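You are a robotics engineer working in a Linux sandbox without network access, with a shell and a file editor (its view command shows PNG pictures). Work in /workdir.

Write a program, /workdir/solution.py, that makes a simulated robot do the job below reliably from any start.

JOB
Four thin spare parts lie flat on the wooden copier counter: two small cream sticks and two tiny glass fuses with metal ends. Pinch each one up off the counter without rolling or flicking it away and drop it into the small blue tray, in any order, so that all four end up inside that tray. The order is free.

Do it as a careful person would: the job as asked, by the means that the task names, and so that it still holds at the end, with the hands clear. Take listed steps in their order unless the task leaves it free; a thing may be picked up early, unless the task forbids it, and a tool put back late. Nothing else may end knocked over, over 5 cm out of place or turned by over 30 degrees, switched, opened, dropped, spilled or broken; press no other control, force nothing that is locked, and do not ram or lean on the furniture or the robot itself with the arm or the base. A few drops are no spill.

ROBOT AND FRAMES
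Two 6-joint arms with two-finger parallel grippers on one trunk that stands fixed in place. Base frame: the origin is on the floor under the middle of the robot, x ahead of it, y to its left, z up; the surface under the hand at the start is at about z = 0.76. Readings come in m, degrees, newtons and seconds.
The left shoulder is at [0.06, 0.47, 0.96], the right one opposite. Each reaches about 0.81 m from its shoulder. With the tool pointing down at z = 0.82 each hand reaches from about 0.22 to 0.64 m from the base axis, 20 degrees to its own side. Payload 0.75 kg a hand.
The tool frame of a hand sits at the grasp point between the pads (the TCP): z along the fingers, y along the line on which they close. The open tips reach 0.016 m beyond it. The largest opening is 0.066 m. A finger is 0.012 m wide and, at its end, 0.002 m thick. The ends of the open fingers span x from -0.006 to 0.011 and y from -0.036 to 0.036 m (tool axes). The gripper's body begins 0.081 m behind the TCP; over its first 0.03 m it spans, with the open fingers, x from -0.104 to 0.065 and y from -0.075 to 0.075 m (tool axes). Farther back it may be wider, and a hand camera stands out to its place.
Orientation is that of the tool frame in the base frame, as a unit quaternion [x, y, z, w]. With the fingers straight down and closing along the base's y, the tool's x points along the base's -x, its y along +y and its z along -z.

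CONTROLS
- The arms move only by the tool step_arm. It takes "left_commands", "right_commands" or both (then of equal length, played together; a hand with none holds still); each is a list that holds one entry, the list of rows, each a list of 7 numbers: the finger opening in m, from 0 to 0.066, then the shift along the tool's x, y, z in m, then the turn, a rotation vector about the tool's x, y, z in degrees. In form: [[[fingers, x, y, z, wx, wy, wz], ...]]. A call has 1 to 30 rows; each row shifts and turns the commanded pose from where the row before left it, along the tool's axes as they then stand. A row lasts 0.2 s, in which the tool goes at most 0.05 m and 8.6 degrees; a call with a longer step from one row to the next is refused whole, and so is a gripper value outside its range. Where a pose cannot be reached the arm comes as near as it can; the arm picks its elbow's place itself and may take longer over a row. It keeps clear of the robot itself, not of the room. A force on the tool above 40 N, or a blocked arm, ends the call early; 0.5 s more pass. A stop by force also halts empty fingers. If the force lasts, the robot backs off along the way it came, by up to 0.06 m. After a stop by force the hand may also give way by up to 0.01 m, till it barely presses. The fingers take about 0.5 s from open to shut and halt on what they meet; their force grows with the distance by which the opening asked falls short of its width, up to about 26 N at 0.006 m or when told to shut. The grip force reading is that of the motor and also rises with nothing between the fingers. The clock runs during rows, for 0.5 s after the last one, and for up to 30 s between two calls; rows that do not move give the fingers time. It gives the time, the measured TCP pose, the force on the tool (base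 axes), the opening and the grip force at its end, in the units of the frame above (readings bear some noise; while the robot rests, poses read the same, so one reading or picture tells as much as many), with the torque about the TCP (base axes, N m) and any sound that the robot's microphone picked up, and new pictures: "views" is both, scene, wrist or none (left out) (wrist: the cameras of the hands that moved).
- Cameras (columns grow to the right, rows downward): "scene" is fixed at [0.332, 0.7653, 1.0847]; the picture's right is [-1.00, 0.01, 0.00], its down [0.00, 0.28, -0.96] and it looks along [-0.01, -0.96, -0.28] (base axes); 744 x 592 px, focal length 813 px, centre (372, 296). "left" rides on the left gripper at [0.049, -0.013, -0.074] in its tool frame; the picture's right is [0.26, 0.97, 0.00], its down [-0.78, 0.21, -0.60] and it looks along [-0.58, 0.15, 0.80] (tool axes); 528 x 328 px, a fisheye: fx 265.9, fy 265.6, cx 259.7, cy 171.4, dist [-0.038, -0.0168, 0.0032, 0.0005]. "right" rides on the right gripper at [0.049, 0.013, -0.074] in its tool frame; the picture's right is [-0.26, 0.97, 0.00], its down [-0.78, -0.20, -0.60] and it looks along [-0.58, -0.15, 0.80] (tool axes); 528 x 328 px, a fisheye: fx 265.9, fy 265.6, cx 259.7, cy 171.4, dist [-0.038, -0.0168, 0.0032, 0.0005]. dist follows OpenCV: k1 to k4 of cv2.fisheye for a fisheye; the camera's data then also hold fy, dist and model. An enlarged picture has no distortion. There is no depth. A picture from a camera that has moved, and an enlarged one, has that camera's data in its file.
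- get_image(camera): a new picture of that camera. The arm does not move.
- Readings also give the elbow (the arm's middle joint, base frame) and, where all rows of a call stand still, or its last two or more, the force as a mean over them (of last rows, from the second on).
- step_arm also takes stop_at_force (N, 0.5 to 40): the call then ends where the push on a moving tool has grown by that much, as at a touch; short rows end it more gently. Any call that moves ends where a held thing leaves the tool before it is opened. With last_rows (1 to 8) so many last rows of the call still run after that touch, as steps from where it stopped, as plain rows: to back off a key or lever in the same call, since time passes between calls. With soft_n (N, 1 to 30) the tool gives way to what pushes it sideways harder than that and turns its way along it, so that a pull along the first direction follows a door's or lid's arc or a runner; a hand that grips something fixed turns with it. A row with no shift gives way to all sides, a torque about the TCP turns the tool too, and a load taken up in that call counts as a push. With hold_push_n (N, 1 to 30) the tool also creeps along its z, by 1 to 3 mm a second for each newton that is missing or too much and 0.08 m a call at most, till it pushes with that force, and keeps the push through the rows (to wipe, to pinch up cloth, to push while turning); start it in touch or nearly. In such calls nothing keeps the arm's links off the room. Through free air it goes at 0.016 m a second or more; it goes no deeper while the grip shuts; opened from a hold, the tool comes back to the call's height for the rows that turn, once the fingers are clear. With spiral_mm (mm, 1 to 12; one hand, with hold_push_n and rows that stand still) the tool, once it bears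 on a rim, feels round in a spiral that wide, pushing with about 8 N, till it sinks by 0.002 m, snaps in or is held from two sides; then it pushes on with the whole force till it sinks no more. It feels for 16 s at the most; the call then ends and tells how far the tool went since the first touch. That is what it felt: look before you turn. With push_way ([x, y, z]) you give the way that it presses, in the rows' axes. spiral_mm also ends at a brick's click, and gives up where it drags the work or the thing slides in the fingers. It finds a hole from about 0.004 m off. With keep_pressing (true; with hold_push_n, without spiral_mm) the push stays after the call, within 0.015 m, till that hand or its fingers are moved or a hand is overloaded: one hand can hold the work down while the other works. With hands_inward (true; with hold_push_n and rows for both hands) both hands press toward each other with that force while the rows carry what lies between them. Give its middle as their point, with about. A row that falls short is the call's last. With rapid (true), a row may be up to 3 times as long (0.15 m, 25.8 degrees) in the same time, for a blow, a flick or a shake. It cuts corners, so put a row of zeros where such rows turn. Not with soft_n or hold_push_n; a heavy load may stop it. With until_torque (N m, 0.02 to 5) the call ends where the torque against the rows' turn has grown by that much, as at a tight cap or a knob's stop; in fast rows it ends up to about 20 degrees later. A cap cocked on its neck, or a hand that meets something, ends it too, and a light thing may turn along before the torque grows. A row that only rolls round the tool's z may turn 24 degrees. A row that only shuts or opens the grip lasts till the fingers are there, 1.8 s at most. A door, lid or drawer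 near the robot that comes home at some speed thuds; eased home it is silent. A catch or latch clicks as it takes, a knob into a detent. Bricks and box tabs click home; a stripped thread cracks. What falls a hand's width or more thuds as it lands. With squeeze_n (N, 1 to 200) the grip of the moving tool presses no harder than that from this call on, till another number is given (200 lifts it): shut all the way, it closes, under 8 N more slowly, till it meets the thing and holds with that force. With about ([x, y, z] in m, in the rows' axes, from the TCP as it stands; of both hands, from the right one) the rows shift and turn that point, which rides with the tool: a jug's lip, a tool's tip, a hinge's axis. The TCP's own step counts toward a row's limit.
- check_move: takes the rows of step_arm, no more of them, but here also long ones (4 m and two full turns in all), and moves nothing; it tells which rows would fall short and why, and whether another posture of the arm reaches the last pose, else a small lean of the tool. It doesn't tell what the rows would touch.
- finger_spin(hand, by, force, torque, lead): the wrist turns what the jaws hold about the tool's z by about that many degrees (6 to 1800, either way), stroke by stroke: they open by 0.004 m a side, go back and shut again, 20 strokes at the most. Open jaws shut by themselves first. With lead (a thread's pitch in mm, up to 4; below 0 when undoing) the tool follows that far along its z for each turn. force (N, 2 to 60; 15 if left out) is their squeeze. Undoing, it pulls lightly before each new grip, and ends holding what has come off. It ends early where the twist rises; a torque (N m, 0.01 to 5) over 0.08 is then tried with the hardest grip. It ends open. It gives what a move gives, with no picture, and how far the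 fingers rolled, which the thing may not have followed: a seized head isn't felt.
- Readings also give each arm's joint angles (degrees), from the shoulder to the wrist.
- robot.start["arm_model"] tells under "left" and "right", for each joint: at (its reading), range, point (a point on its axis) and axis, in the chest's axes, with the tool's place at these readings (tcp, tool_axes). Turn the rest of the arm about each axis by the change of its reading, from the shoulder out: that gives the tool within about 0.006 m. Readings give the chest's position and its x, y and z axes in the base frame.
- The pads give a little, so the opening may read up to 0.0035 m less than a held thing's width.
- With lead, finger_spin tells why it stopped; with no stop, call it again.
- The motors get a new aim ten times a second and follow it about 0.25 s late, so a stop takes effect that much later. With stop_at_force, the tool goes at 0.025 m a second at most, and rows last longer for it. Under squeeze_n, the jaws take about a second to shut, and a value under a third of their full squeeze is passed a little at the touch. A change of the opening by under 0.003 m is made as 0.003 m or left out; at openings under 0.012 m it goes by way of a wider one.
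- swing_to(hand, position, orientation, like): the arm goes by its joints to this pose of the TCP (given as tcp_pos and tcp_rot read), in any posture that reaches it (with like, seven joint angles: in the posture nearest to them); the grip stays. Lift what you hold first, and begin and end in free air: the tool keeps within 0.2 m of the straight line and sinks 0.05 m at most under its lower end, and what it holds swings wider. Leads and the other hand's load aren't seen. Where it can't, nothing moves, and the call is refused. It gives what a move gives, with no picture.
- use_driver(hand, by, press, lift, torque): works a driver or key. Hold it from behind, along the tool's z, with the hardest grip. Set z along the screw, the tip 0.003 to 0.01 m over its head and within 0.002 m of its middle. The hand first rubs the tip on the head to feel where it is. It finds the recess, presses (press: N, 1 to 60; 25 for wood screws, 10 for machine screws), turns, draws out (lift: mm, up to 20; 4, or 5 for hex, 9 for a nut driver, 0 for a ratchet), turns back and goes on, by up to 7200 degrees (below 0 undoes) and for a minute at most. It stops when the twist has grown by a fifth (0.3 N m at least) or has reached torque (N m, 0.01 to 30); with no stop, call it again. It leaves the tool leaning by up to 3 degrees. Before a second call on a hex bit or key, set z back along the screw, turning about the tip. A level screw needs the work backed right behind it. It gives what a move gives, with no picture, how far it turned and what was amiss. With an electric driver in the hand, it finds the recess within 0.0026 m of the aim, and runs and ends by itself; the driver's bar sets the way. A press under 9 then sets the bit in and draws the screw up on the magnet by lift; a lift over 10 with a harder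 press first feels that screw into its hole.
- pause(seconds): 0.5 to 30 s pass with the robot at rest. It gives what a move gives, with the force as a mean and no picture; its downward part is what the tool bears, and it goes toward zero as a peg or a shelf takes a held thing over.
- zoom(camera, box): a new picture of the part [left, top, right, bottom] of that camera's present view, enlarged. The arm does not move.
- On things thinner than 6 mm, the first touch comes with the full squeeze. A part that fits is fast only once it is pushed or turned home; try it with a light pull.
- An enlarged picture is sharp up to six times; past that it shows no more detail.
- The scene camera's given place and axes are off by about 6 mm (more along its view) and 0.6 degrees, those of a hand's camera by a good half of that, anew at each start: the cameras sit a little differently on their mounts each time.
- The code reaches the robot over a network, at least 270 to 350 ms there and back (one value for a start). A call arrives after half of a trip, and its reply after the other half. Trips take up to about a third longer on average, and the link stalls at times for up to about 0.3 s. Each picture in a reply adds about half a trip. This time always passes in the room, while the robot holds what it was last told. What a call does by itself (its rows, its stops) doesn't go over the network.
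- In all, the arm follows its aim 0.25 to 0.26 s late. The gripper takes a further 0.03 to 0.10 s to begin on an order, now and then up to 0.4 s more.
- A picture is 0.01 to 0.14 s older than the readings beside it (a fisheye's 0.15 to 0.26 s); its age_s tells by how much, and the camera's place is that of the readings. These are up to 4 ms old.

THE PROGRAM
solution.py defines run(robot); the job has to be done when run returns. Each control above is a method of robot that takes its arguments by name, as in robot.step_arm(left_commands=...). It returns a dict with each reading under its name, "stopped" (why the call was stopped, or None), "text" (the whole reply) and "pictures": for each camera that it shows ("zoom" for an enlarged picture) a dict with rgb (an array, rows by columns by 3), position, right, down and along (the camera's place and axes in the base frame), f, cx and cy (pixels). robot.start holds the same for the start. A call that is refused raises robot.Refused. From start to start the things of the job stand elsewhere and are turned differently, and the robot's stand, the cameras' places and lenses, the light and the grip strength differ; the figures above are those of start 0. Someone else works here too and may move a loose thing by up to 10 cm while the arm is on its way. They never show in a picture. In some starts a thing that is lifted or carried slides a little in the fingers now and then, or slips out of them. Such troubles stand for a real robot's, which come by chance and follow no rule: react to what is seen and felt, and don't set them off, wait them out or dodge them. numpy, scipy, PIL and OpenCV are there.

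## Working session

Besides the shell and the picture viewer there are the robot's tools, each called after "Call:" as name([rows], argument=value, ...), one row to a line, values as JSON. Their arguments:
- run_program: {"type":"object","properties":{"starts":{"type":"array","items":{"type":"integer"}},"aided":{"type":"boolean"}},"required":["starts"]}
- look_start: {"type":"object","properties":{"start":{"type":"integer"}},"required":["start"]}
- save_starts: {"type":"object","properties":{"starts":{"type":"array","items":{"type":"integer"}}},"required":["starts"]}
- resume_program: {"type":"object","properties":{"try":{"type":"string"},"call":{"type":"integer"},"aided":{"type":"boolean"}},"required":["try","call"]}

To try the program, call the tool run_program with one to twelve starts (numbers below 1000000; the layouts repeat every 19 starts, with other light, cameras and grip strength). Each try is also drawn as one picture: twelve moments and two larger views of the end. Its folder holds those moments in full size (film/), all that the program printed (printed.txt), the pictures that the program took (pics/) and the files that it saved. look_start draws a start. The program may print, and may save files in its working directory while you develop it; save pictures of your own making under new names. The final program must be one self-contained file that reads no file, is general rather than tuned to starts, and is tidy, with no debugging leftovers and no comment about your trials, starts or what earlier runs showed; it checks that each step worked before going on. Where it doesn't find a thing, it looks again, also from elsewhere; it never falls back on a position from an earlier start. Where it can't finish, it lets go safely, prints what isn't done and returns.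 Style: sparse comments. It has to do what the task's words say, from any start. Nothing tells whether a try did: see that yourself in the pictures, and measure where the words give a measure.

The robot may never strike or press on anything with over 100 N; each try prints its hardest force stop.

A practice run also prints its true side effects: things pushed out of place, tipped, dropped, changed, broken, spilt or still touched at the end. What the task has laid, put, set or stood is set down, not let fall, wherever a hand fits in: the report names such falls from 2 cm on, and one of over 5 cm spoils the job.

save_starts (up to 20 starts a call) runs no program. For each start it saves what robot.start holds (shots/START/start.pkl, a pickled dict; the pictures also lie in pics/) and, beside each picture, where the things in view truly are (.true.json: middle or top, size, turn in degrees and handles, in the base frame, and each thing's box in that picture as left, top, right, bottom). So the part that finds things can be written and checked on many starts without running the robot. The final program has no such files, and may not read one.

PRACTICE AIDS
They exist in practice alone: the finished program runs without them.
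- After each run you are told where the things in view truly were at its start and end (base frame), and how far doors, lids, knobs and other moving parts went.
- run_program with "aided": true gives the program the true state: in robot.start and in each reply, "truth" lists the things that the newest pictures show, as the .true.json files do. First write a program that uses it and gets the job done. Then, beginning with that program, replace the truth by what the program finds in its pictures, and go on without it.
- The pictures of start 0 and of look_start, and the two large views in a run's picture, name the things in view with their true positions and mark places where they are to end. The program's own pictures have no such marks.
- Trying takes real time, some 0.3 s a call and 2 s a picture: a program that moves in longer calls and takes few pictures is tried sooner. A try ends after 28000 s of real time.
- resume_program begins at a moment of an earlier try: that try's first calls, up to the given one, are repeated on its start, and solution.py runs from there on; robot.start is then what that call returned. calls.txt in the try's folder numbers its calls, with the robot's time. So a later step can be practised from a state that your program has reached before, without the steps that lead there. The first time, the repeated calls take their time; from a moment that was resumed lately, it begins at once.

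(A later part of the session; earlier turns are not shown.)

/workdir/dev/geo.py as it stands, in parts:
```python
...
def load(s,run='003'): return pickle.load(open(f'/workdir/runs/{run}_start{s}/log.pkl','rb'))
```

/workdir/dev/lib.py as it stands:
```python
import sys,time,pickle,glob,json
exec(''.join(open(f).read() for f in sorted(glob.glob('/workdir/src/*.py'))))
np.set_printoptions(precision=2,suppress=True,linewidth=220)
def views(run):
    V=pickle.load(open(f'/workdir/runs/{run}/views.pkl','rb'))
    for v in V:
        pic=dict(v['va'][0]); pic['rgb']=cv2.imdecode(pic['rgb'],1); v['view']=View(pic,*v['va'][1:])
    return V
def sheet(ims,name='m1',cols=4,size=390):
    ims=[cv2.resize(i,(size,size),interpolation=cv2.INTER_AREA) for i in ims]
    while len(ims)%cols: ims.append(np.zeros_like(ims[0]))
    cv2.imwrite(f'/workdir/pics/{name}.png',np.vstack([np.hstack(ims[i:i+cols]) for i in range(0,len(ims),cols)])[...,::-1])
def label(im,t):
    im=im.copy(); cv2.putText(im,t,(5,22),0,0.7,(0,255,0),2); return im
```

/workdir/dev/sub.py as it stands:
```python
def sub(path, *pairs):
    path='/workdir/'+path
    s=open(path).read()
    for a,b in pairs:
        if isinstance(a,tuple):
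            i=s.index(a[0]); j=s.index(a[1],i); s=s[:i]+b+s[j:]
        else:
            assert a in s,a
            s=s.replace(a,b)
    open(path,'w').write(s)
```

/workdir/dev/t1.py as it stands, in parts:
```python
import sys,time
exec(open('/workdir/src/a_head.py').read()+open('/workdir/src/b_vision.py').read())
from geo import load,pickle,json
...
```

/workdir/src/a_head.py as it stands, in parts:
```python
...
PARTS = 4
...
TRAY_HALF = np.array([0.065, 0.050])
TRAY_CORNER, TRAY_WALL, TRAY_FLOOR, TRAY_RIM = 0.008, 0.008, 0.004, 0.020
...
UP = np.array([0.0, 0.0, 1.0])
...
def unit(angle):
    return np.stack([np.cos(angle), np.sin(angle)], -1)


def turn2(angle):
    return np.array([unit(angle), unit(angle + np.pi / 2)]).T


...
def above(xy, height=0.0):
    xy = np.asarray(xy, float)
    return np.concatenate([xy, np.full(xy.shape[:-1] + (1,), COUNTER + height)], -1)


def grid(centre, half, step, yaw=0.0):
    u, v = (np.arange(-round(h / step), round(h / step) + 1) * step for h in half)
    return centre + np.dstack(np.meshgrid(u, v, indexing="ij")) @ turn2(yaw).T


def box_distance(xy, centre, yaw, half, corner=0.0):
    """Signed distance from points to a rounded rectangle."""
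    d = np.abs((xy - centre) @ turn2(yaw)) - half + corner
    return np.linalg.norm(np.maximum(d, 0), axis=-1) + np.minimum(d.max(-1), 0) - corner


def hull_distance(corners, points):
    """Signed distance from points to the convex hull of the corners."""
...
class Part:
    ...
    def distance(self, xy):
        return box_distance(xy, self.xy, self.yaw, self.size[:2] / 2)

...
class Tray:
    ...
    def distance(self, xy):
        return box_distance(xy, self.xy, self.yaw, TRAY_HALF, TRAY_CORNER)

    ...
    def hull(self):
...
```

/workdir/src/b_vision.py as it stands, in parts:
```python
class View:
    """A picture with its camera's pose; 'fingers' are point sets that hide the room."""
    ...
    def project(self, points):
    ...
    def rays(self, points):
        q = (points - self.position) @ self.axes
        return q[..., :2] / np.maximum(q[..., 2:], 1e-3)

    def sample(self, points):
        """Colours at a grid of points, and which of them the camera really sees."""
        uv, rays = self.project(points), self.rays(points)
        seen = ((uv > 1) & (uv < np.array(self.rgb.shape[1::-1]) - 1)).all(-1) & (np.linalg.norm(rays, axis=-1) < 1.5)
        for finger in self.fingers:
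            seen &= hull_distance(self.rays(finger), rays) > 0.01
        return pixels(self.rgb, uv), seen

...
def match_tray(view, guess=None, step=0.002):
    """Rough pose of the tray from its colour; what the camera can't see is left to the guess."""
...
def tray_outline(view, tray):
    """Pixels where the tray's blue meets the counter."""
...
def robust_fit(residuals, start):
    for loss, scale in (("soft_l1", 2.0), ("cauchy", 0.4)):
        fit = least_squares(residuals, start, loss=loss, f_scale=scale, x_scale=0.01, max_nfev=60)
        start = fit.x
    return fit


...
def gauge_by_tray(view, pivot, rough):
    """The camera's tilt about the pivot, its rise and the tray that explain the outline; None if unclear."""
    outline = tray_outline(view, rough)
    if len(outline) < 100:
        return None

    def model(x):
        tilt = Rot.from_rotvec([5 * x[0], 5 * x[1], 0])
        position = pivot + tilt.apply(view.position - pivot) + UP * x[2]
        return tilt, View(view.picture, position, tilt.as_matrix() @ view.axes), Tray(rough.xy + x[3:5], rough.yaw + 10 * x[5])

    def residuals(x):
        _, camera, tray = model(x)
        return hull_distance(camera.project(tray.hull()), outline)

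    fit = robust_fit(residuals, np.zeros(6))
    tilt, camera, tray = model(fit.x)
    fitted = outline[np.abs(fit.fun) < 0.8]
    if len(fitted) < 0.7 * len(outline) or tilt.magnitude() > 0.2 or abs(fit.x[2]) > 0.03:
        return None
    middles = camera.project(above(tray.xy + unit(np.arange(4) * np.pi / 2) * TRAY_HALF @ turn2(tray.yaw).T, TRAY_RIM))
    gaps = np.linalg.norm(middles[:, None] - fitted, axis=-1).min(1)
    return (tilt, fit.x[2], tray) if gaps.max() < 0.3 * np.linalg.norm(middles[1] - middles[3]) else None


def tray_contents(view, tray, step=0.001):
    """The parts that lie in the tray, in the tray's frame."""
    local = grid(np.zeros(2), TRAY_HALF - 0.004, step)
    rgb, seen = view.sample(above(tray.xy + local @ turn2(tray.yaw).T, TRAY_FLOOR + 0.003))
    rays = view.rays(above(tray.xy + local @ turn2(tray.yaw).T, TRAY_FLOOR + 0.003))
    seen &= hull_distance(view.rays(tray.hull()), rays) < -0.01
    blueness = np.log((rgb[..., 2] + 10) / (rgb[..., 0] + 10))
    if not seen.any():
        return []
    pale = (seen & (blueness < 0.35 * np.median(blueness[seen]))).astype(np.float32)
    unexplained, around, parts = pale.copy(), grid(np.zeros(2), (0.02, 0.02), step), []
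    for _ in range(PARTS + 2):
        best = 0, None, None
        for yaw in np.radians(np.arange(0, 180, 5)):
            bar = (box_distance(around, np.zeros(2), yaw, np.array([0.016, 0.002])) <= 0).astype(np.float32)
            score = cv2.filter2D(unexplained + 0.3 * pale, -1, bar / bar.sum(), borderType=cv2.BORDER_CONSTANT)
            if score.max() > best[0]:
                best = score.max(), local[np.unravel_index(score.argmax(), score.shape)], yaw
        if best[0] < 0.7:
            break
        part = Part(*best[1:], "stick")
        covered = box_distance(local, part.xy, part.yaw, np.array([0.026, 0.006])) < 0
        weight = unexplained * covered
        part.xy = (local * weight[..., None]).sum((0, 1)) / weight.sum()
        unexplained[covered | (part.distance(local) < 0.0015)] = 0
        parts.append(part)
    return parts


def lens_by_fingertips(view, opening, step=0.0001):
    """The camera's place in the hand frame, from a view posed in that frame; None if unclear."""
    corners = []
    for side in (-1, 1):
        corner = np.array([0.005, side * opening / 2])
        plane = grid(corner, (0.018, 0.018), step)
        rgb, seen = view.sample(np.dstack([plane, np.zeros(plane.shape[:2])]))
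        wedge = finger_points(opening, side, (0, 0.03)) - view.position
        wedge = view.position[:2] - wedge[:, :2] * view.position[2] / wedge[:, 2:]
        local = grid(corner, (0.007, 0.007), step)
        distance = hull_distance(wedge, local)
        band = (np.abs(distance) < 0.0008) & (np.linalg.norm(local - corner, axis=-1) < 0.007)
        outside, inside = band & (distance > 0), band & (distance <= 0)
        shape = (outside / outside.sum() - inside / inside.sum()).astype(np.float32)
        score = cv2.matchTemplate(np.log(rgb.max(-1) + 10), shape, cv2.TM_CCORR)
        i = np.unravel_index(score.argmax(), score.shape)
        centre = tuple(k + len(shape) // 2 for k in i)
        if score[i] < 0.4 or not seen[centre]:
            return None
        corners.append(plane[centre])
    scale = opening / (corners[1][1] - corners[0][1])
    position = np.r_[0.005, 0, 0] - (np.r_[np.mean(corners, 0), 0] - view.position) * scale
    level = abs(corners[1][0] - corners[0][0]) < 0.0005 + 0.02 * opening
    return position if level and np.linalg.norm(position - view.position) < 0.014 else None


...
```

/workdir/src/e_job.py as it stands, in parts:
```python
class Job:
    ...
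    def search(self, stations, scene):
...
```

View /workdir/pics/m1.png

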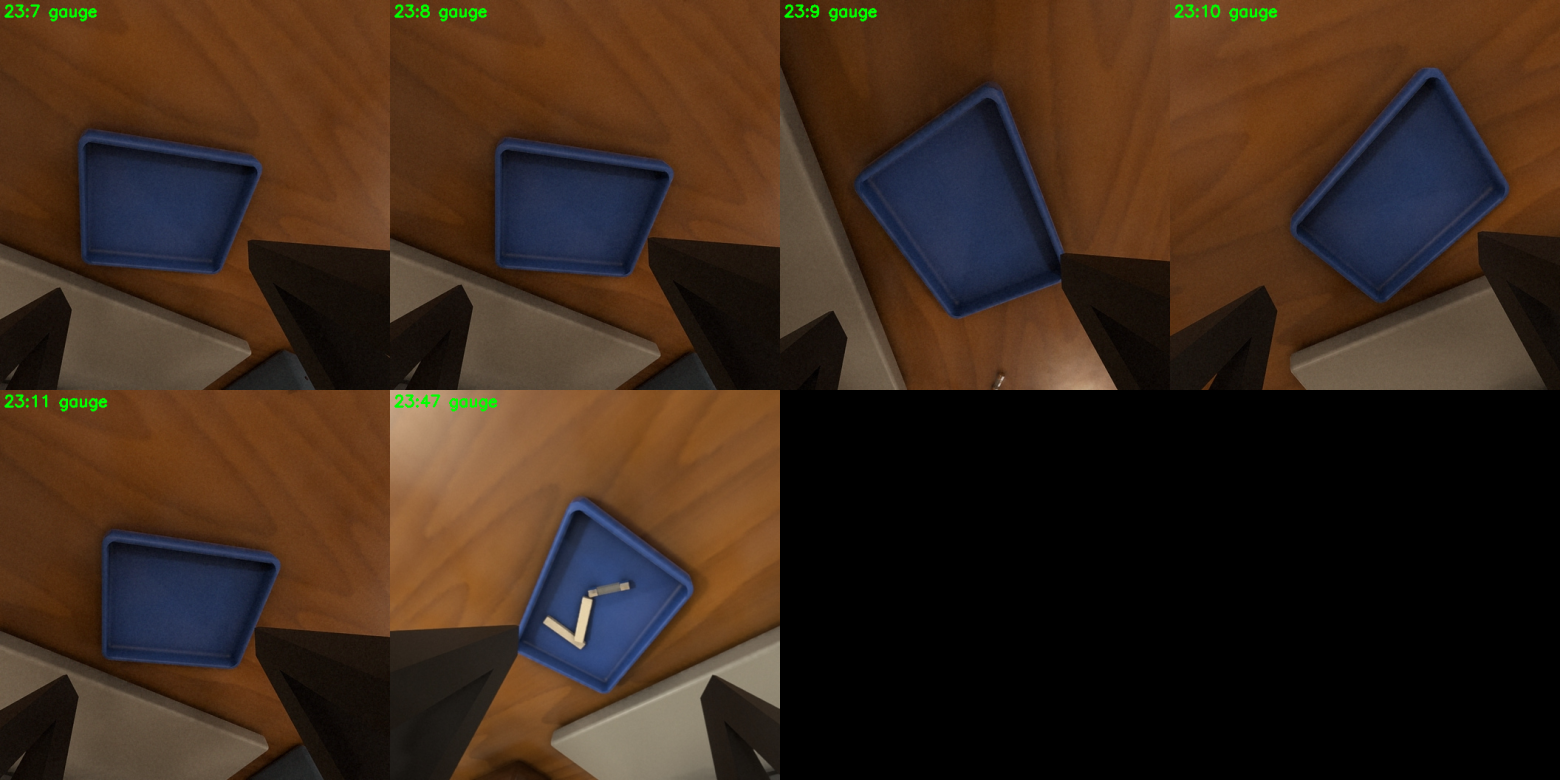

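```bash
cd /workdir/dev; cat > t14.py <<'E'
from lib import *
def gdbg(view, pivot, rough):
    outline = tray_outline(view, rough)
    if len(outline) < 20: return f'outline {len(outline)}'
    def model(x):
        tilt = Rot.from_rotvec([5 * x[0], 5 * x[1], 0])
        position = pivot + tilt.apply(view.position - pivot) + UP * x[2]
        return tilt, View(view.picture, position, tilt.as_matrix() @ view.axes), Tray(rough.xy + x[3:5], rough.yaw + 10 * x[5])
    def residuals(x):
        _, camera, tray = model(x)
        return hull_distance(camera.project(tray.hull()), outline)
    fit = robust_fit(residuals, np.zeros(6))
    tilt, camera, tray = model(fit.x)
    fitted = outline[np.abs(fit.fun) < 0.8]
    middles = camera.project(above(tray.xy + unit(np.arange(4) * np.pi / 2) * TRAY_HALF @ turn2(tray.yaw).T, TRAY_RIM))
    gaps = np.linalg.norm(middles[:, None] - fitted, axis=-1).min(1)
    return f'outline {len(outline)} fitted {len(fitted)/len(outline):.2f} tilt {np.degrees(tilt.as_rotvec())} rise {fit.x[2]*1000:.1f} gaps {gaps/np.linalg.norm(middles[1] - middles[3])} rms {np.median(abs(fit.fun)):.2f} shape {view.rgb.shape}'
for run in sys.argv[1:]:
  for d in sorted(glob.glob(f'/workdir/runs/{run}*')):
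    r=d.split('/')[-1]; V=views(r)
    for i,v in enumerate(V):
        if v['tag'].startswith('gauge'):
            view=v['view']; g=Tray(*v['tray']) if v['tray'] else None
            rough=match_tray(view,g)
            if not rough: print(r,i,'no rough'); continue
            ok=gauge_by_tray(view,v['tip']+UP*0.016,rough)
            if not ok or 'all' in sys.argv[0]: print(r,i,v['side'],gdbg(view,v['tip']+UP*0.016,rough))
E
time python3 t14.py 010 009
```

```text
010_start23 1 left outline 159 fitted 0.96 tilt [-4.46  2.86  0.  ] rise 2.9 gaps [0.01 0.01 0.49 0.01] rms 0.08 shape (528, 528, 3)
010_start23 2 left outline 150 fitted 0.97 tilt [-4.66  2.84  0.  ] rise 2.9 gaps [0.01 0.01 0.49 0.01] rms 0.07 shape (528, 528, 3)
010_start23 7 right outline 171 fitted 0.98 tilt [ 2.76 -0.7   0.  ] rise 1.7 gaps [0.   0.01 0.01 0.64] rms 0.10 shape (528, 528, 3)
010_start23 8 right outline 167 fitted 0.97 tilt [ 2.71 -0.84  0.  ] rise 0.9 gaps [0.   0.01 0.01 0.62] rms 0.09 shape (528, 528, 3)
010_start23 9 right outline 172 fitted 1.00 tilt [ 2.66 -0.46  0.  ] rise 2.8 gaps [0.45 0.01 0.01 0.02] rms 0.10 shape (528, 528, 3)
010_start23 10 right outline 173 fitted 0.97 tilt [ 2.62 -0.87  0.  ] rise 0.7 gaps [0.01 0.02 0.01 0.68] rms 0.13 shape (528, 528, 3)
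010_start23 11 right outline 164 fitted 0.98 tilt [ 2.72 -0.77  0.  ] rise 1.3 gaps [0.   0.01 0.01 0.62] rms 0.08 shape (528, 528, 3)
010_start23 23 right outline 170 fitted 0.99 tilt [ 2.58 -0.52  0.  ] rise 1.8 gaps [0.   0.01 0.01 0.6 ] rms 0.10 shape (528, 528, 3)
010_start23 24 right outline 158 fitted 0.98 tilt [ 2.59 -0.64  0.  ] rise 0.1 gaps [0.01 0.01 0.01 0.63] rms 0.09 shape (528, 528, 3)
010_start23 25 right outline 171 fitted 1.00 tilt [ 2.62 -0.29  0.  ] rise 2.9 gaps [0.45 0.01 0.01 0.02] rms 0.10 shape (528, 528, 3)
010_start23 26 right outline 171 fitted 0.96 tilt [ 2.66 -0.87  0.  ] rise 0.6 gaps [0.01 0.01 0.01 0.66] rms 0.11 shape (528, 528, 3)
010_start23 27 right outline 160 fitted 0.97 tilt [ 2.66 -0.84  0.  ] rise 1.1 gaps [0.01 0.01 0.02 0.63] rms 0.10 shape (528, 528, 3)
010_start23 35 right outline 174 fitted 0.95 tilt [ 2.77 -0.81  0.  ] rise 1.4 gaps [0.01 0.01 0.01 0.64] rms 0.10 shape (528, 528, 3)
010_start23 36 right outline 174 fitted 0.95 tilt [ 2.67 -0.58  0.  ] rise 1.5 gaps [0.   0.01 0.01 0.62] rms 0.09 shape (528, 528, 3)
010_start23 37 right outline 244 fitted 0.35 tilt [19.85 15.56  0.  ] rise -19.2 gaps [0.26 0.01 0.01 0.35] rms 3.90 shape (528, 528, 3)
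010_start23 38 right outline 172 fitted 0.95 tilt [ 2.74 -0.77  0.  ] rise 0.7 gaps [0.01 0.01 0.01 0.67] rms 0.11 shape (528, 528, 3)
010_start23 39 right outline 164 fitted 0.98 tilt [ 2.81 -0.83  0.  ] rise 0.9 gaps [0.01 0.01 0.01 0.63] rms 0.10 shape (528, 528, 3)
010_start23 47 left outline 159 fitted 0.94 tilt [0.12 0.21 0.  ] rise -2.1 gaps [0.01 0.01 0.47 0.01] rms 0.08 shape (528, 528, 3)
010_start23 55 right outline 172 fitted 0.99 tilt [ 2.77 -0.59  0.  ] rise 1.9 gaps [0.01 0.01 0.01 0.61] rms 0.09 shape (528, 528, 3)
010_start23 56 right outline 160 fitted 0.97 tilt [ 2.75 -0.74  0.  ] rise 0.9 gaps [0.   0.01 0.01 0.62] rms 0.08 shape (528, 528, 3)
010_start23 57 right outline 187 fitted 1.00 tilt [ 2.76 -0.21  0.  ] rise 2.0 gaps [0.42 0.01 0.01 0.01] rms 0.07 shape (528, 528, 3)
010_start23 58 right outline 174 fitted 0.95 tilt [ 2.51 -0.84  0.  ] rise 0.9 gaps [0.01 0.01 0.01 0.66] rms 0.11 shape (528, 528, 3)
010_start23 59 right outline 160 fitted 0.99 tilt [ 2.59 -0.8   0.  ] rise 1.4 gaps [0.   0.01 0.01 0.62] rms 0.09 shape (528, 528, 3)
010_start28 5 right outline 148 fitted 0.93 tilt [0.7  2.45 0.  ] rise -2.7 gaps [0.01 0.01 0.54 0.01] rms 0.11 shape (528, 528, 3)
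010_start28 6 right outline 155 fitted 0.97 tilt [0.85 2.62 0.  ] rise -2.5 gaps [0.01 0.01 0.54 0.01] rms 0.10 shape (528, 528, 3)
010_start28 7 right outline 175 fitted 0.99 tilt [0.44 2.52 0.  ] rise -2.1 gaps [0.01 0.01 0.47 0.01] rms 0.11 shape (528, 528, 3)
010_start28 22 right outline 157 fitted 0.97 tilt [-0.19  0.04  0.  ] rise -0.8 gaps [0.01 0.01 0.54 0.01] rms 0.10 shape (528, 528, 3)
010_start28 23 right outline 159 fitted 0.96 tilt [-0.11 -0.15  0.  ] rise -0.9 gaps [0.01 0.01 0.54 0.01] rms 0.10 shape (528, 528, 3)
010_start28 24 right outline 164 fitted 0.99 tilt [-0.46 -0.08  0.  ] rise -0.8 gaps [0.01 0.01 0.48 0.  ] rms 0.09 shape (528, 528, 3)
010_start28 37 right outline 155 fitted 0.97 tilt [ 0.04 -0.08  0.  ] rise -1.3 gaps [0.01 0.01 0.55 0.01] rms 0.10 shape (528, 528, 3)
010_start28 38 right outline 158 fitted 0.96 tilt [0.15 0.03 0.  ] rise -1.2 gaps [0.01 0.01 0.56 0.01] rms 0.10 shape (528, 528, 3)
010_start28 39 right outline 167 fitted 0.99 tilt [-0.05 -0.09  0.  ] rise -1.0 gaps [0.01 0.01 0.48 0.01] rms 0.10 shape (528, 528, 3)
010_start30 1 left outline 148 fitted 0.96 tilt [-1.91  2.29  0.  ] rise 2.6 gaps [0.42 0.02 0.01 0.01] rms 0.10 shape (528, 528, 3)
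010_start30 2 left outline 145 fitted 0.93 tilt [-2.13  2.28  0.  ] rise 2.9 gaps [0.44 0.01 0.01 0.01] rms 0.10 shape (528, 528, 3)
010_start30 34 left outline 142 fitted 0.97 tilt [-0.63  0.69  0.  ] rise -1.7 gaps [0.43 0.01 0.01 0.01] rms 0.07 shape (528, 528, 3)
010_start33 6 right outline 161 fitted 0.87 tilt [4.19 0.83 0.  ] rise 4.8 gaps [0.01 0.01 0.03 0.52] rms 0.10 shape (528, 528, 3)
010_start33 8 right outline 170 fitted 0.97 tilt [4.41 0.84 0.  ] rise 2.9 gaps [0.01 0.01 0.01 0.8 ] rms 0.07 shape (528, 528, 3)
010_start33 45 right outline 148 fitted 0.91 tilt [-0.18 -0.33  0.  ] rise 0.6 gaps [0.01 0.01 0.03 0.33] rms 0.09 shape (528, 528, 3)
010_start34 1 left outline 130 fitted 0.92 tilt [ 3.18 -2.28  0.  ] rise -1.4 gaps [0.35 0.07 0.01 0.01] rms 0.17 shape (528, 528, 3)
010_start34 2 left outline 133 fitted 0.87 tilt [ 3.22 -2.22  0.  ] rise -1.6 gaps [0.36 0.07 0.01 0.01] rms 0.19 shape (528, 528, 3)
010_start34 20 left outline 128 fitted 0.91 tilt [0.29 0.43 0.  ] rise 1.2 gaps [0.37 0.06 0.01 0.01] rms 0.13 shape (528, 528, 3)
010_start34 21 left outline 137 fitted 0.91 tilt [0.41 0.36 0.  ] rise 0.8 gaps [0.37 0.06 0.01 0.01] rms 0.18 shape (528, 528, 3)
010_start34 41 left outline 138 fitted 0.93 tilt [ 0.45 -0.05  0.  ] rise 1.3 gaps [0.38 0.05 0.01 0.01] rms 0.18 shape (528, 528, 3)
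010_start34 42 left outline 138 fitted 0.93 tilt [ 0.63 -0.27  0.  ] rise 0.7 gaps [0.37 0.05 0.01 0.01] rms 0.19 shape (528, 528, 3)
010_start35 1 left outline 115 fitted 0.97 tilt [-3.01  2.21  0.  ] rise -0.9 gaps [0.01 0.67 0.01 0.01] rms 0.10 shape (528, 528, 3)
009_start20 23 left outline 209 fitted 0.93 tilt [-0.04  0.52  0.  ] rise -0.1 gaps [0.01 0.01 0.56 0.01] rms 0.11 shape (528, 528, 3)
009_start21 1 left outline 175 fitted 0.97 tilt [2.82 2.48 0.  ] rise -7.2 gaps [0.01 0.01 0.43 0.01] rms 0.07 shape (528, 528, 3)
009_start21 2 left outline 194 fitted 0.98 tilt [2.51 2.44 0.  ] rise -7.9 gaps [0.01 0.01 0.46 0.  ] rms 0.06 shape (528, 528, 3)
009_start21 15 left outline 173 fitted 0.99 tilt [-0.24  1.36  0.  ] rise 0.1 gaps [0.01 0.01 0.47 0.  ] rms 0.07 shape (528, 528, 3)
009_start21 16 left outline 174 fitted 0.99 tilt [-0.34  1.23  0.  ] rise 0.3 gaps [0.01 0.01 0.46 0.01] rms 0.06 shape (528, 528, 3)
009_start21 32 left outline 174 fitted 0.99 tilt [-0.35  1.15  0.  ] rise -0.5 gaps [0.01 0.01 0.45 0.01] rms 0.05 shape (528, 528, 3)
009_start21 33 left outline 180 fitted 0.99 tilt [-0.37  1.2   0.  ] rise -1.4 gaps [0.01 0.01 0.46 0.01] rms 0.06 shape (528, 528, 3)
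009_start22 5 right outline 210 fitted 0.99 tilt [1.99 0.95 0.  ] rise 3.9 gaps [0.01 0.01 0.62 0.01] rms 0.09 shape (528, 528, 3)
009_start22 6 right outline 201 fitted 0.98 tilt [1.94 0.7  0.  ] rise 4.3 gaps [0.01 0.01 0.61 0.01] rms 0.09 shape (528, 528, 3)
009_start22 7 right outline 131 fitted 0.97 tilt [2.4  0.53 0.  ] rise 4.1 gaps [0.01 0.01 0.52 0.04] rms 0.10 shape (528, 528, 3)
009_start22 26 right outline 213 fitted 0.96 tilt [-0.31 -0.15  0.  ] rise -0.1 gaps [0.01 0.01 0.62 0.01] rms 0.11 shape (528, 528, 3)
009_start22 27 right outline 211 fitted 0.97 tilt [-0.26 -0.2   0.  ] rise -0.0 gaps [0.01 0.01 0.61 0.01] rms 0.10 shape (528, 528, 3)
009_start22 28 right outline 140 fitted 0.98 tilt [-0.07 -0.25  0.  ] rise -0.4 gaps [0.02 0.01 0.5  0.04] rms 0.13 shape (528, 528, 3)
009_start22 35 right outline 224 fitted 0.97 tilt [-0.27 -0.21  0.  ] rise -0.1 gaps [0.01 0.01 0.62 0.01] rms 0.10 shape (528, 528, 3)
009_start22 36 right outline 212 fitted 0.98 tilt [-0.24 -0.2   0.  ] rise -0.1 gaps [0.01 0.01 0.61 0.01] rms 0.12 shape (528, 528, 3)
009_start22 37 right outline 117 fitted 0.98 tilt [ 0.1  -0.28  0.  ] rise -0.7 gaps [0.01 0.01 0.51 0.02] rms 0.13 shape (528, 528, 3)
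009_start25 29 left outline 177 fitted 0.94 tilt [0.75 0.41 0.  ] rise 0.2 gaps [0.01 0.01 0.53 0.01] rms 0.09 shape (528, 528, 3)
009_start25 30 left outline 164 fitted 0.99 tilt [0.89 0.39 0.  ] rise -0.1 gaps [0.01 0.01 0.54 0.01] rms 0.05 shape (528, 528, 3)
009_start25 32 left outline 164 fitted 0.99 tilt [ 0.14 -0.06  0.  ] rise 0.1 gaps [0.01 0.01 0.54 0.01] rms 0.08 shape (528, 528, 3)
009_start25 33 left outline 163 fitted 0.98 tilt [ 0.04 -0.    0.  ] rise -0.1 gaps [0.01 0.01 0.53 0.01] rms 0.07 shape (528, 528, 3)
009_start25 45 left outline 165 fitted 0.98 tilt [0.16 0.11 0.  ] rise 0.4 gaps [0.01 0.01 0.54 0.01] rms 0.07 shape (528, 528, 3)
009_start25 46 left outline 172 fitted 0.94 tilt [-0.03 -0.05  0.  ] rise 0.1 gaps [0.01 0.01 0.54 0.01] rms 0.08 shape (528, 528, 3)
009_start31 5 right outline 208 fitted 0.96 tilt [0.63 1.85 0.  ] rise -1.5 gaps [0.01 0.01 0.58 0.01] rms 0.08 shape (528, 528, 3)
009_start31 6 right outline 213 fitted 0.99 tilt [0.56 1.98 0.  ] rise -1.6 gaps [0.01 0.01 0.57 0.01] rms 0.06 shape (528, 528, 3)
009_start31 7 right outline 201 fitted 0.97 tilt [0.69 1.73 0.  ] rise -1.9 gaps [0.01 0.01 0.54 0.  ] rms 0.13 shape (528, 528, 3)
009_start31 22 right outline 200 fitted 0.97 tilt [ 0.06 -0.18  0.  ] rise -0.5 gaps [0.01 0.01 0.56 0.01] rms 0.06 shape (528, 528, 3)
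009_start31 23 right outline 198 fitted 0.98 tilt [ 0.12 -0.15  0.  ] rise -0.8 gaps [0.01 0.   0.55 0.01] rms 0.08 shape (528, 528, 3)
009_start31 24 right outline 182 fitted 0.98 tilt [ 0.34 -0.43  0.  ] rise -1.2 gaps [0.01 0.01 0.53 0.  ] rms 0.12 shape (528, 528, 3)
009_start31 37 right outline 201 fitted 0.98 tilt [ 0.55 -0.17  0.  ] rise -0.8 gaps [0.01 0.01 0.56 0.01] rms 0.07 shape (528, 528, 3)
009_start31 38 right outline 202 fitted 0.98 tilt [ 0.53 -0.21  0.  ] rise -0.9 gaps [0.01 0.01 0.56 0.01] rms 0.07 shape (528, 528, 3)
009_start31 39 right outline 186 fitted 0.98 tilt [ 0.53 -0.32  0.  ] rise -1.2 gaps [0.01 0.01 0.53 0.  ] rms 0.12 shape (528, 528, 3)
009_start33 1 left outline 178 fitted 0.92 tilt [-0.43  0.65  0.  ] rise 0.1 gaps [0.01 0.52 0.02 0.01] rms 0.07 shape (528, 528, 3)
009_start33 20 right outline 168 fitted 0.94 tilt [-0.88 -0.18  0.  ] rise -2.1 gaps [0.01 0.01 0.02 0.55] rms 0.09 shape (528, 528, 3)
009_start33 21 right outline 175 fitted 0.94 tilt [-0.79 -0.06  0.  ] rise -2.7 gaps [0.01 0.01 0.01 0.54] rms 0.07 shape (528, 528, 3)
009_start33 22 right outline 178 fitted 0.98 tilt [-0.57  0.08  0.  ] rise -3.4 gaps [0.01 0.01 0.01 0.7 ] rms 0.07 shape (528, 528, 3)
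009_start33 47 right outline 166 fitted 0.95 tilt [1.51 0.94 0.  ] rise 0.3 gaps [0.01 0.01 0.01 0.57] rms 0.07 shape (528, 528, 3)
009_start33 48 right outline 171 fitted 0.93 tilt [1.49 1.03 0.  ] rise 0.2 gaps [0.01 0.01 0.   0.57] rms 0.07 shape (528, 528, 3)
009_start33 49 right outline 201 fitted 0.98 tilt [1.48 1.1  0.  ] rise 0.3 gaps [0.01 0.01 0.01 0.71] rms 0.07 shape (528, 528, 3)
009_start33 372 right outline 178 fitted 0.94 tilt [-1.49 -0.23  0.  ] rise 0.2 gaps [0.01 0.01 0.01 0.56] rms 0.07 shape (528, 528, 3)
009_start33 374 right outline 168 fitted 0.97 tilt [-1.27  0.07  0.  ] rise -1.1 gaps [0.01 0.01 0.01 0.71] rms 0.08 shape (528, 528, 3)
009_start34 13 left outline 162 fitted 0.91 tilt [ 3.01 -2.02  0.  ] rise -2.5 gaps [0.41 0.04 0.01 0.01] rms 0.19 shape (528, 528, 3)
real	2m12.880s
user	2m10.975s
sys	0m1.073s
```

```bash
cd /workdir/dev; cat > t15.py <<'E'
from lib import *
ims=[]
for a in sys.argv[1:]:
    if 'start' in a: V=views(a); r=a; continue
    v=V[int(a)]; view=v['view']; g=Tray(*v['tray']); rough=match_tray(view,g)
    o=tray_outline(view,rough); im=np.clip(view.rgb*1.6,0,255).astype(np.uint8)
    for p in o: cv2.circle(im,(int(p[0]),int(p[1])),1,(0,255,0),-1)
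    ims.append(label(im,r[9:]+':'+a))
sheet(ims,cols=3,size=528)
E
python3 t15.py 010_start23 7 1 010_start28 5 010_start34 1 009_start22 5 009_start31 5
```

```text
(no output)
```

View /workdir/pics/m1.png

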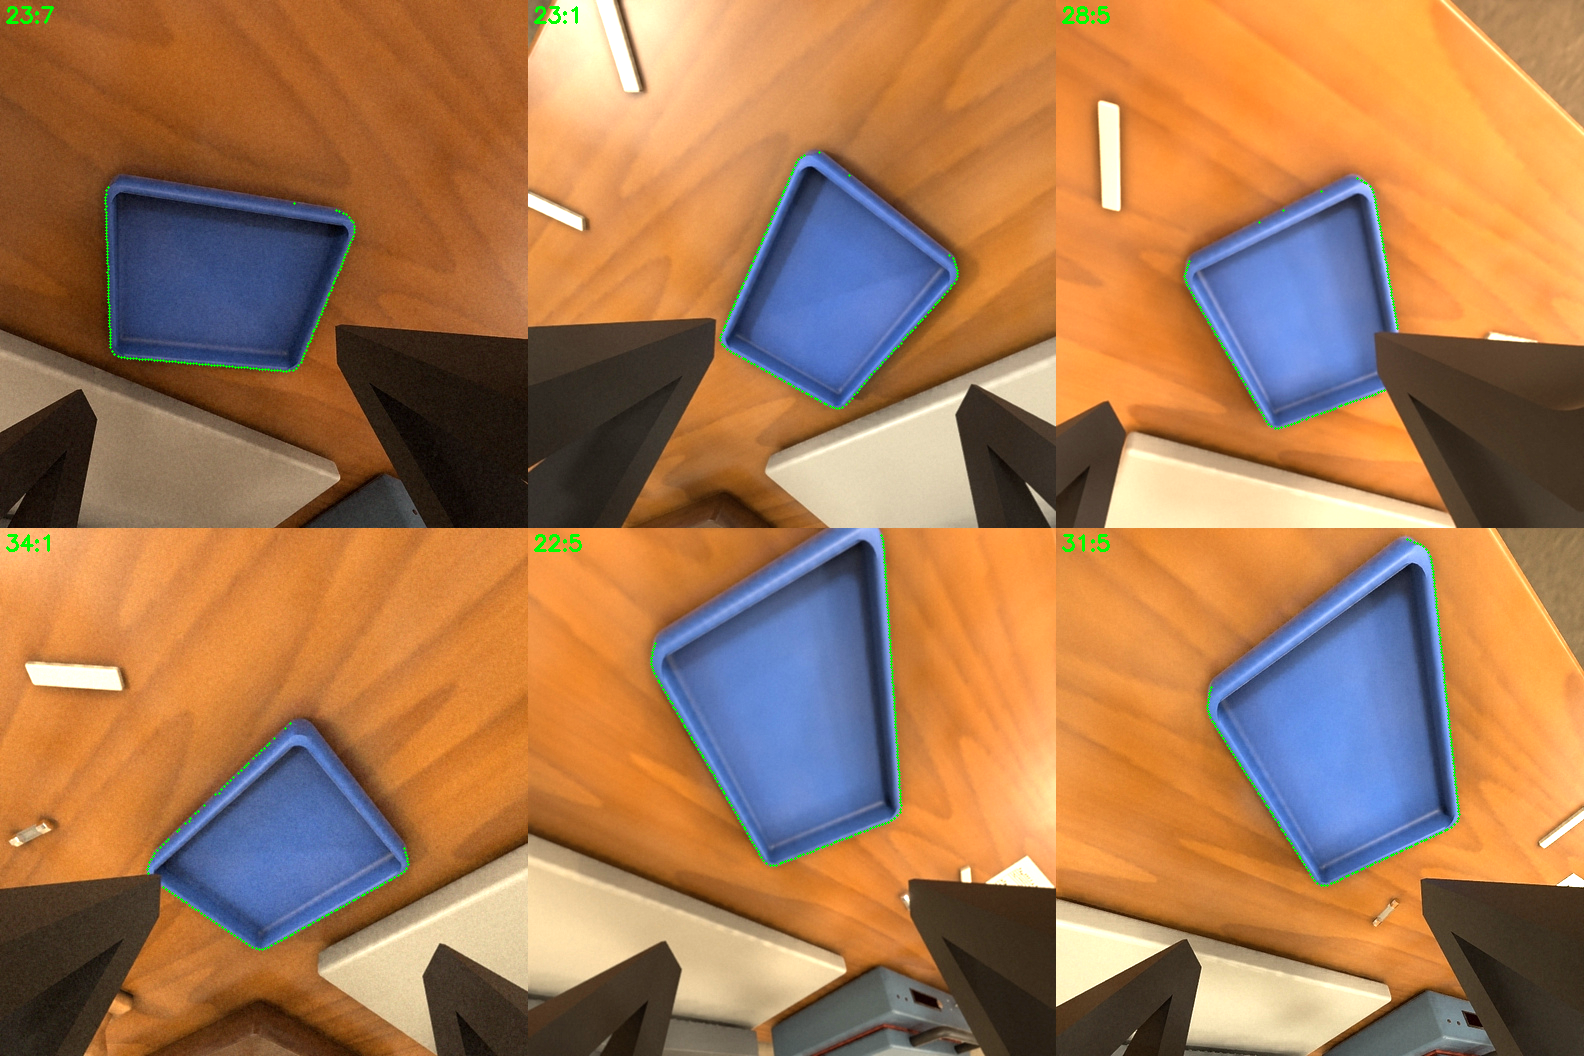

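```bash
cd /workdir/dev; python3 - <<'E'
from sub import sub
sub('src/b_vision.py',("return (tilt, fit.x[2], tray) if gaps.max() < 0.3 * np.linalg.norm(middles[1] - middles[3]) else None",
"sides = (gaps < 0.3 * np.linalg.norm(middles[1] - middles[3])).sum()\n    return (tilt, fit.x[2], tray) if sides >= 3 else None"))
E
cat > t16.py <<'E'
# cache of gauged tray views with the true count
from lib import *
import re
C=[]
for run in ('008','009','010'):
  for d in sorted(glob.glob(f'/workdir/runs/{run}*')):
    r=d.split('/')[-1]; V=views(r)
    n=0; counts={}
    for l in open(d+'/log.txt'):
        if re.search(r'grip 0\.0[0-9]+ ->',l) and 'input' not in l:
            pass
        m=re.search(r'zoom (\d+) (\S+)',l)
        if m: counts[int(m[1])]=m[2]
    prev=''
    for i,v in enumerate(V):
        if i>75: break
        t=v['tag'].split('/')[0]
        if prev=='put' and t!='put': n+=1
        prev=t
        if t=='gauge':
            view=v['view']; g=Tray(*v['tray']) if v['tray'] else None
            rough=match_tray(view,g)
            pivot=v['tip']+UP*0.016
            ok=rough and gauge_by_tray(view,pivot,rough)
            if not ok: print(r,i,'no gauge'); continue
            tilt,rise,tray=ok
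            mv=lambda p: pivot+tilt.apply(p-pivot)+UP*rise
            C.append(dict(r=r,i=i,n=n,va=(view.picture,mv(view.position),tilt.as_matrix()@view.axes,[mv(f) for f in view.fingers]),tray=(tray.xy,tray.yaw)))
pickle.dump(C,open('trayviews.pkl','wb')); print(len(C))
E
time python3 t16.py
cat > t17.py <<'E'
from lib import *
C=pickle.load(open('trayviews.pkl','rb')); ims=[]; bad=0
for c in C:
    view=View(*c['va']); tray=Tray(*c['tray']); P=tray_contents(view,tray)
    if len(P)!=c['n'] or ('all' in sys.argv and c['n']==4):
        bad+=len(P)!=c['n']; print(c['r'],c['i'],c['n'],len(P))
        local=grid(np.zeros(2),(0.065,0.065),0.00033); rgb,seen=view.sample(above(tray.xy+local@turn2(tray.yaw).T,0.007))
        im=np.clip(rgb*1.3,0,255).astype(np.uint8).copy()
        for p in P:
            a,b=[((p.xy+s*0.016*unit(p.yaw)+0.065)/0.00033)[::-1].astype(int) for s in (-1,1)]
            cv2.line(im,tuple(map(int,a)),tuple(map(int,b)),(255,0,0),1)
        ims.append(label(im,f"{c['r'][:3]}_{c['r'][9:]}:{c['i']} {len(P)}/{c['n']}"))
print(bad,'of',len(C))
if ims: sheet(ims[:30],cols=6 if len(ims)>12 else 4,size=260 if len(ims)>12 else 390)
E
time python3 t17.py
```

```text
010_start23 37 no gauge
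210
010_start23 47 3 4
010_start23 55 4 5
010_start23 56 4 5
010_start23 57 4 5
010_start23 59 4 5
010_start28 23 2 3
010_start34 41 4 5
010_start34 42 4 5
010_start34 43 4 5
9 of 210
real	2m10.202s
user	2m9.149s
sys	0m1.029s

real	0m27.763s
user	0m27.580s
sys	0m0.243s
```

View /workdir/pics/m1.png

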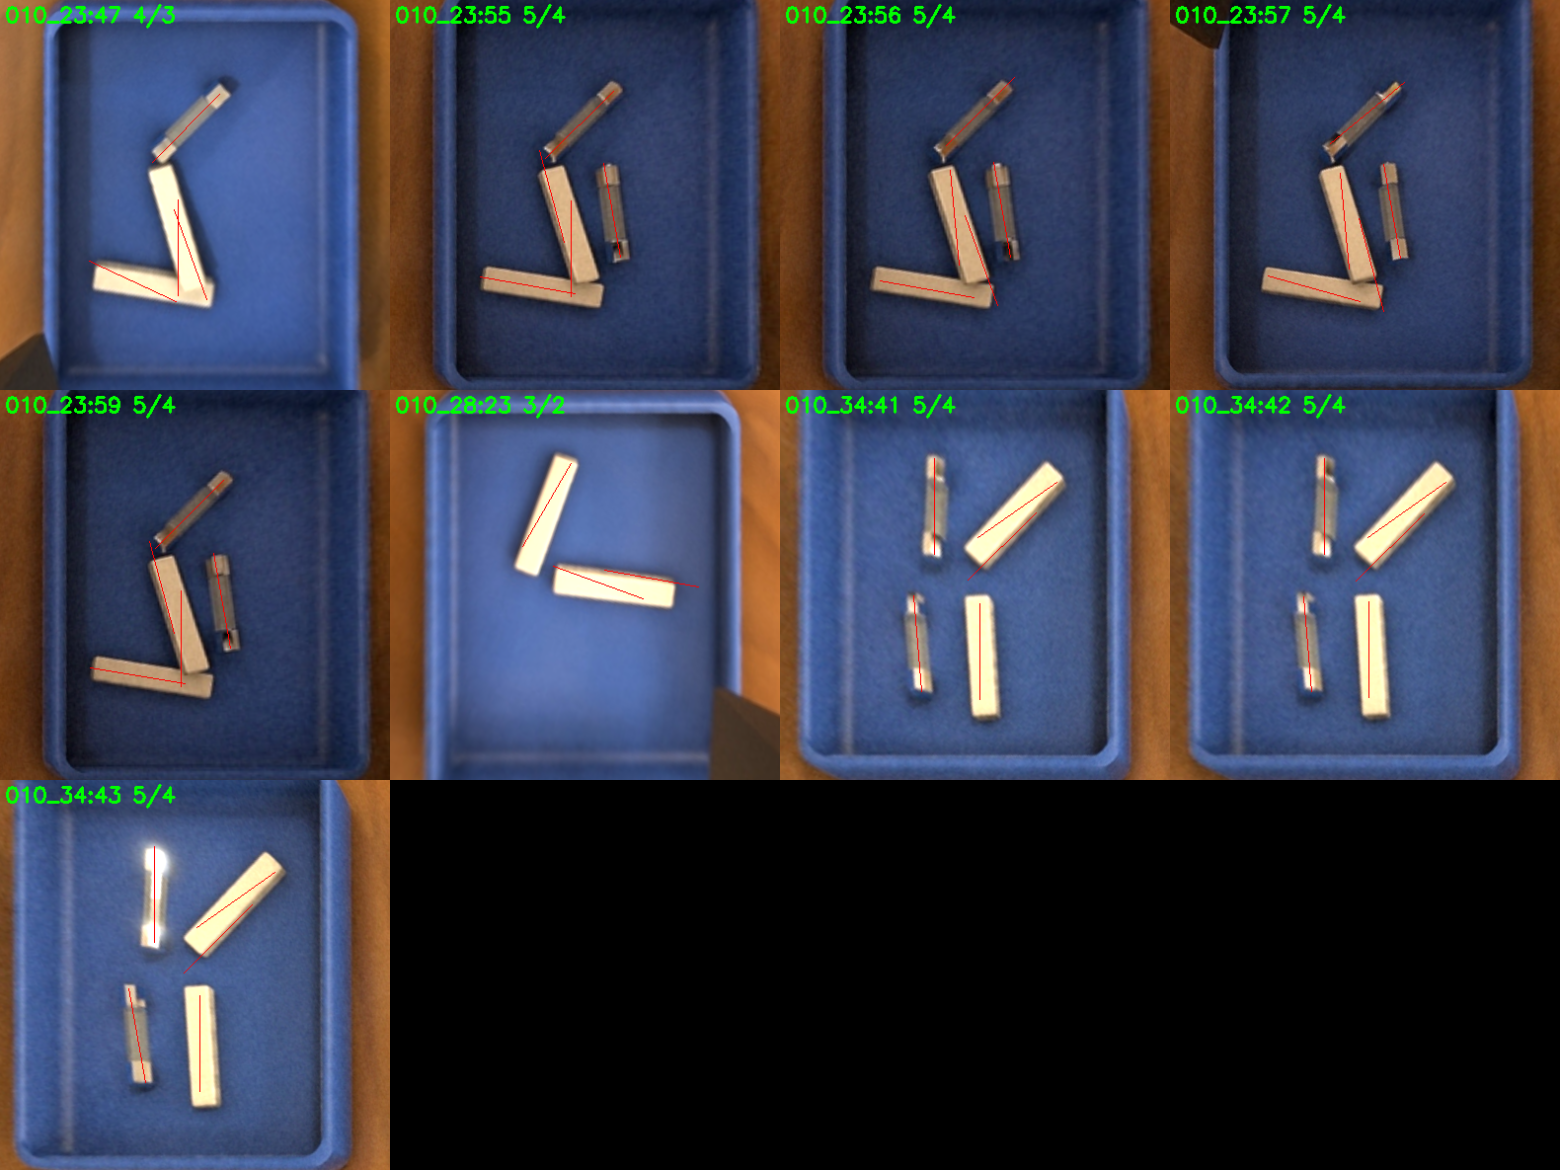

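```bash
cd /workdir/dev; python3 - <<'E'
from sub import sub
sub('src/b_vision.py',(("def tray_contents(","def lens_by_fingertips("),'''def tray_contents(view, tray, step=0.001):
    """The parts that lie in the tray, in the tray's frame."""
    local = grid(np.zeros(2), TRAY_HALF - 0.004, step)
    floor = above(tray.xy + local @ turn2(tray.yaw).T, TRAY_FLOOR + 0.003)
    rgb, seen = view.sample(floor)
    seen &= hull_distance(view.rays(tray.hull()), view.rays(floor)) < -0.01
    if not seen.any():
        return []
    blueness = np.log((rgb[..., 2] + 10) / (rgb[..., 0] + 10))
    pale = (seen & (blueness < 0.35 * np.median(blueness[seen]))).astype(np.float32)
    unexplained, around, parts = pale.copy(), grid(np.zeros(2), (0.022, 0.022), step), []
    yaws = np.radians(np.arange(0, 180, 5))

    def cover(*half):
        bars = (np.float32(box_distance(around, np.zeros(2), yaw, np.array(half)) <= 0) for yaw in yaws)
        image = unexplained + 0.3 * pale
        return np.array([cv2.filter2D(image, -1, bar / bar.sum(), borderType=cv2.BORDER_CONSTANT) for bar in bars])

    while len(parts) < PARTS:
        core = cover(0.016, 0.002)
        if core.max() < 0.7:
            break
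        k, i, j = np.unravel_index(((core >= 0.7) * (core + cover(0.021, 0.005))).argmax(), core.shape)
        parts.append(Part(local[i, j], yaws[k], "stick"))
        unexplained[parts[-1].distance(local) < 0.002] = 0
    return parts


'''))
E
grep -n "def lens_by" -B3 -A2 ../src/b_vision.py; sed -i 's/while len(parts) < PARTS:/while len(parts) < PARTS + 2:/' ../src/b_vision.py; time python3 t17.py all
```

```text
291-    return parts
292-
293-
294:def lens_by_fingertips(view, opening, step=0.0001):
295-    """The camera's place in the hand frame, from a view posed in that frame; None if unclear."""
296-    corners = []
008_start0 44 4 4
008_start10 34 4 4
008_start13 39 4 4
008_start13 40 4 4
008_start13 41 4 4
008_start17 44 4 4
009_start20 37 4 4
009_start21 40 4 4
009_start22 44 4 4
009_start24 35 4 4
009_start25 45 4 4
009_start25 46 4 4
009_start25 47 4 4
009_start31 37 4 4
009_start31 38 4 4
009_start31 39 4 4
009_start31 40 4 4
009_start34 36 4 4
010_start23 55 4 4
010_start23 56 4 4
010_start23 57 4 4
010_start23 58 4 4
010_start23 59 4 4
010_start26 31 4 4
010_start28 37 4 4
010_start28 38 4 4
010_start28 39 4 4
010_start28 40 4 4
010_start30 33 4 4
010_start30 34 4 4
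010_start30 35 4 4
010_start33 45 4 4
010_start34 41 4 4
010_start34 42 4 4
010_start34 43 4 4
010_start35 37 4 4
010_start37 31 4 4
0 of 210
real	0m45.321s
user	0m44.780s
sys	0m0.446s
```

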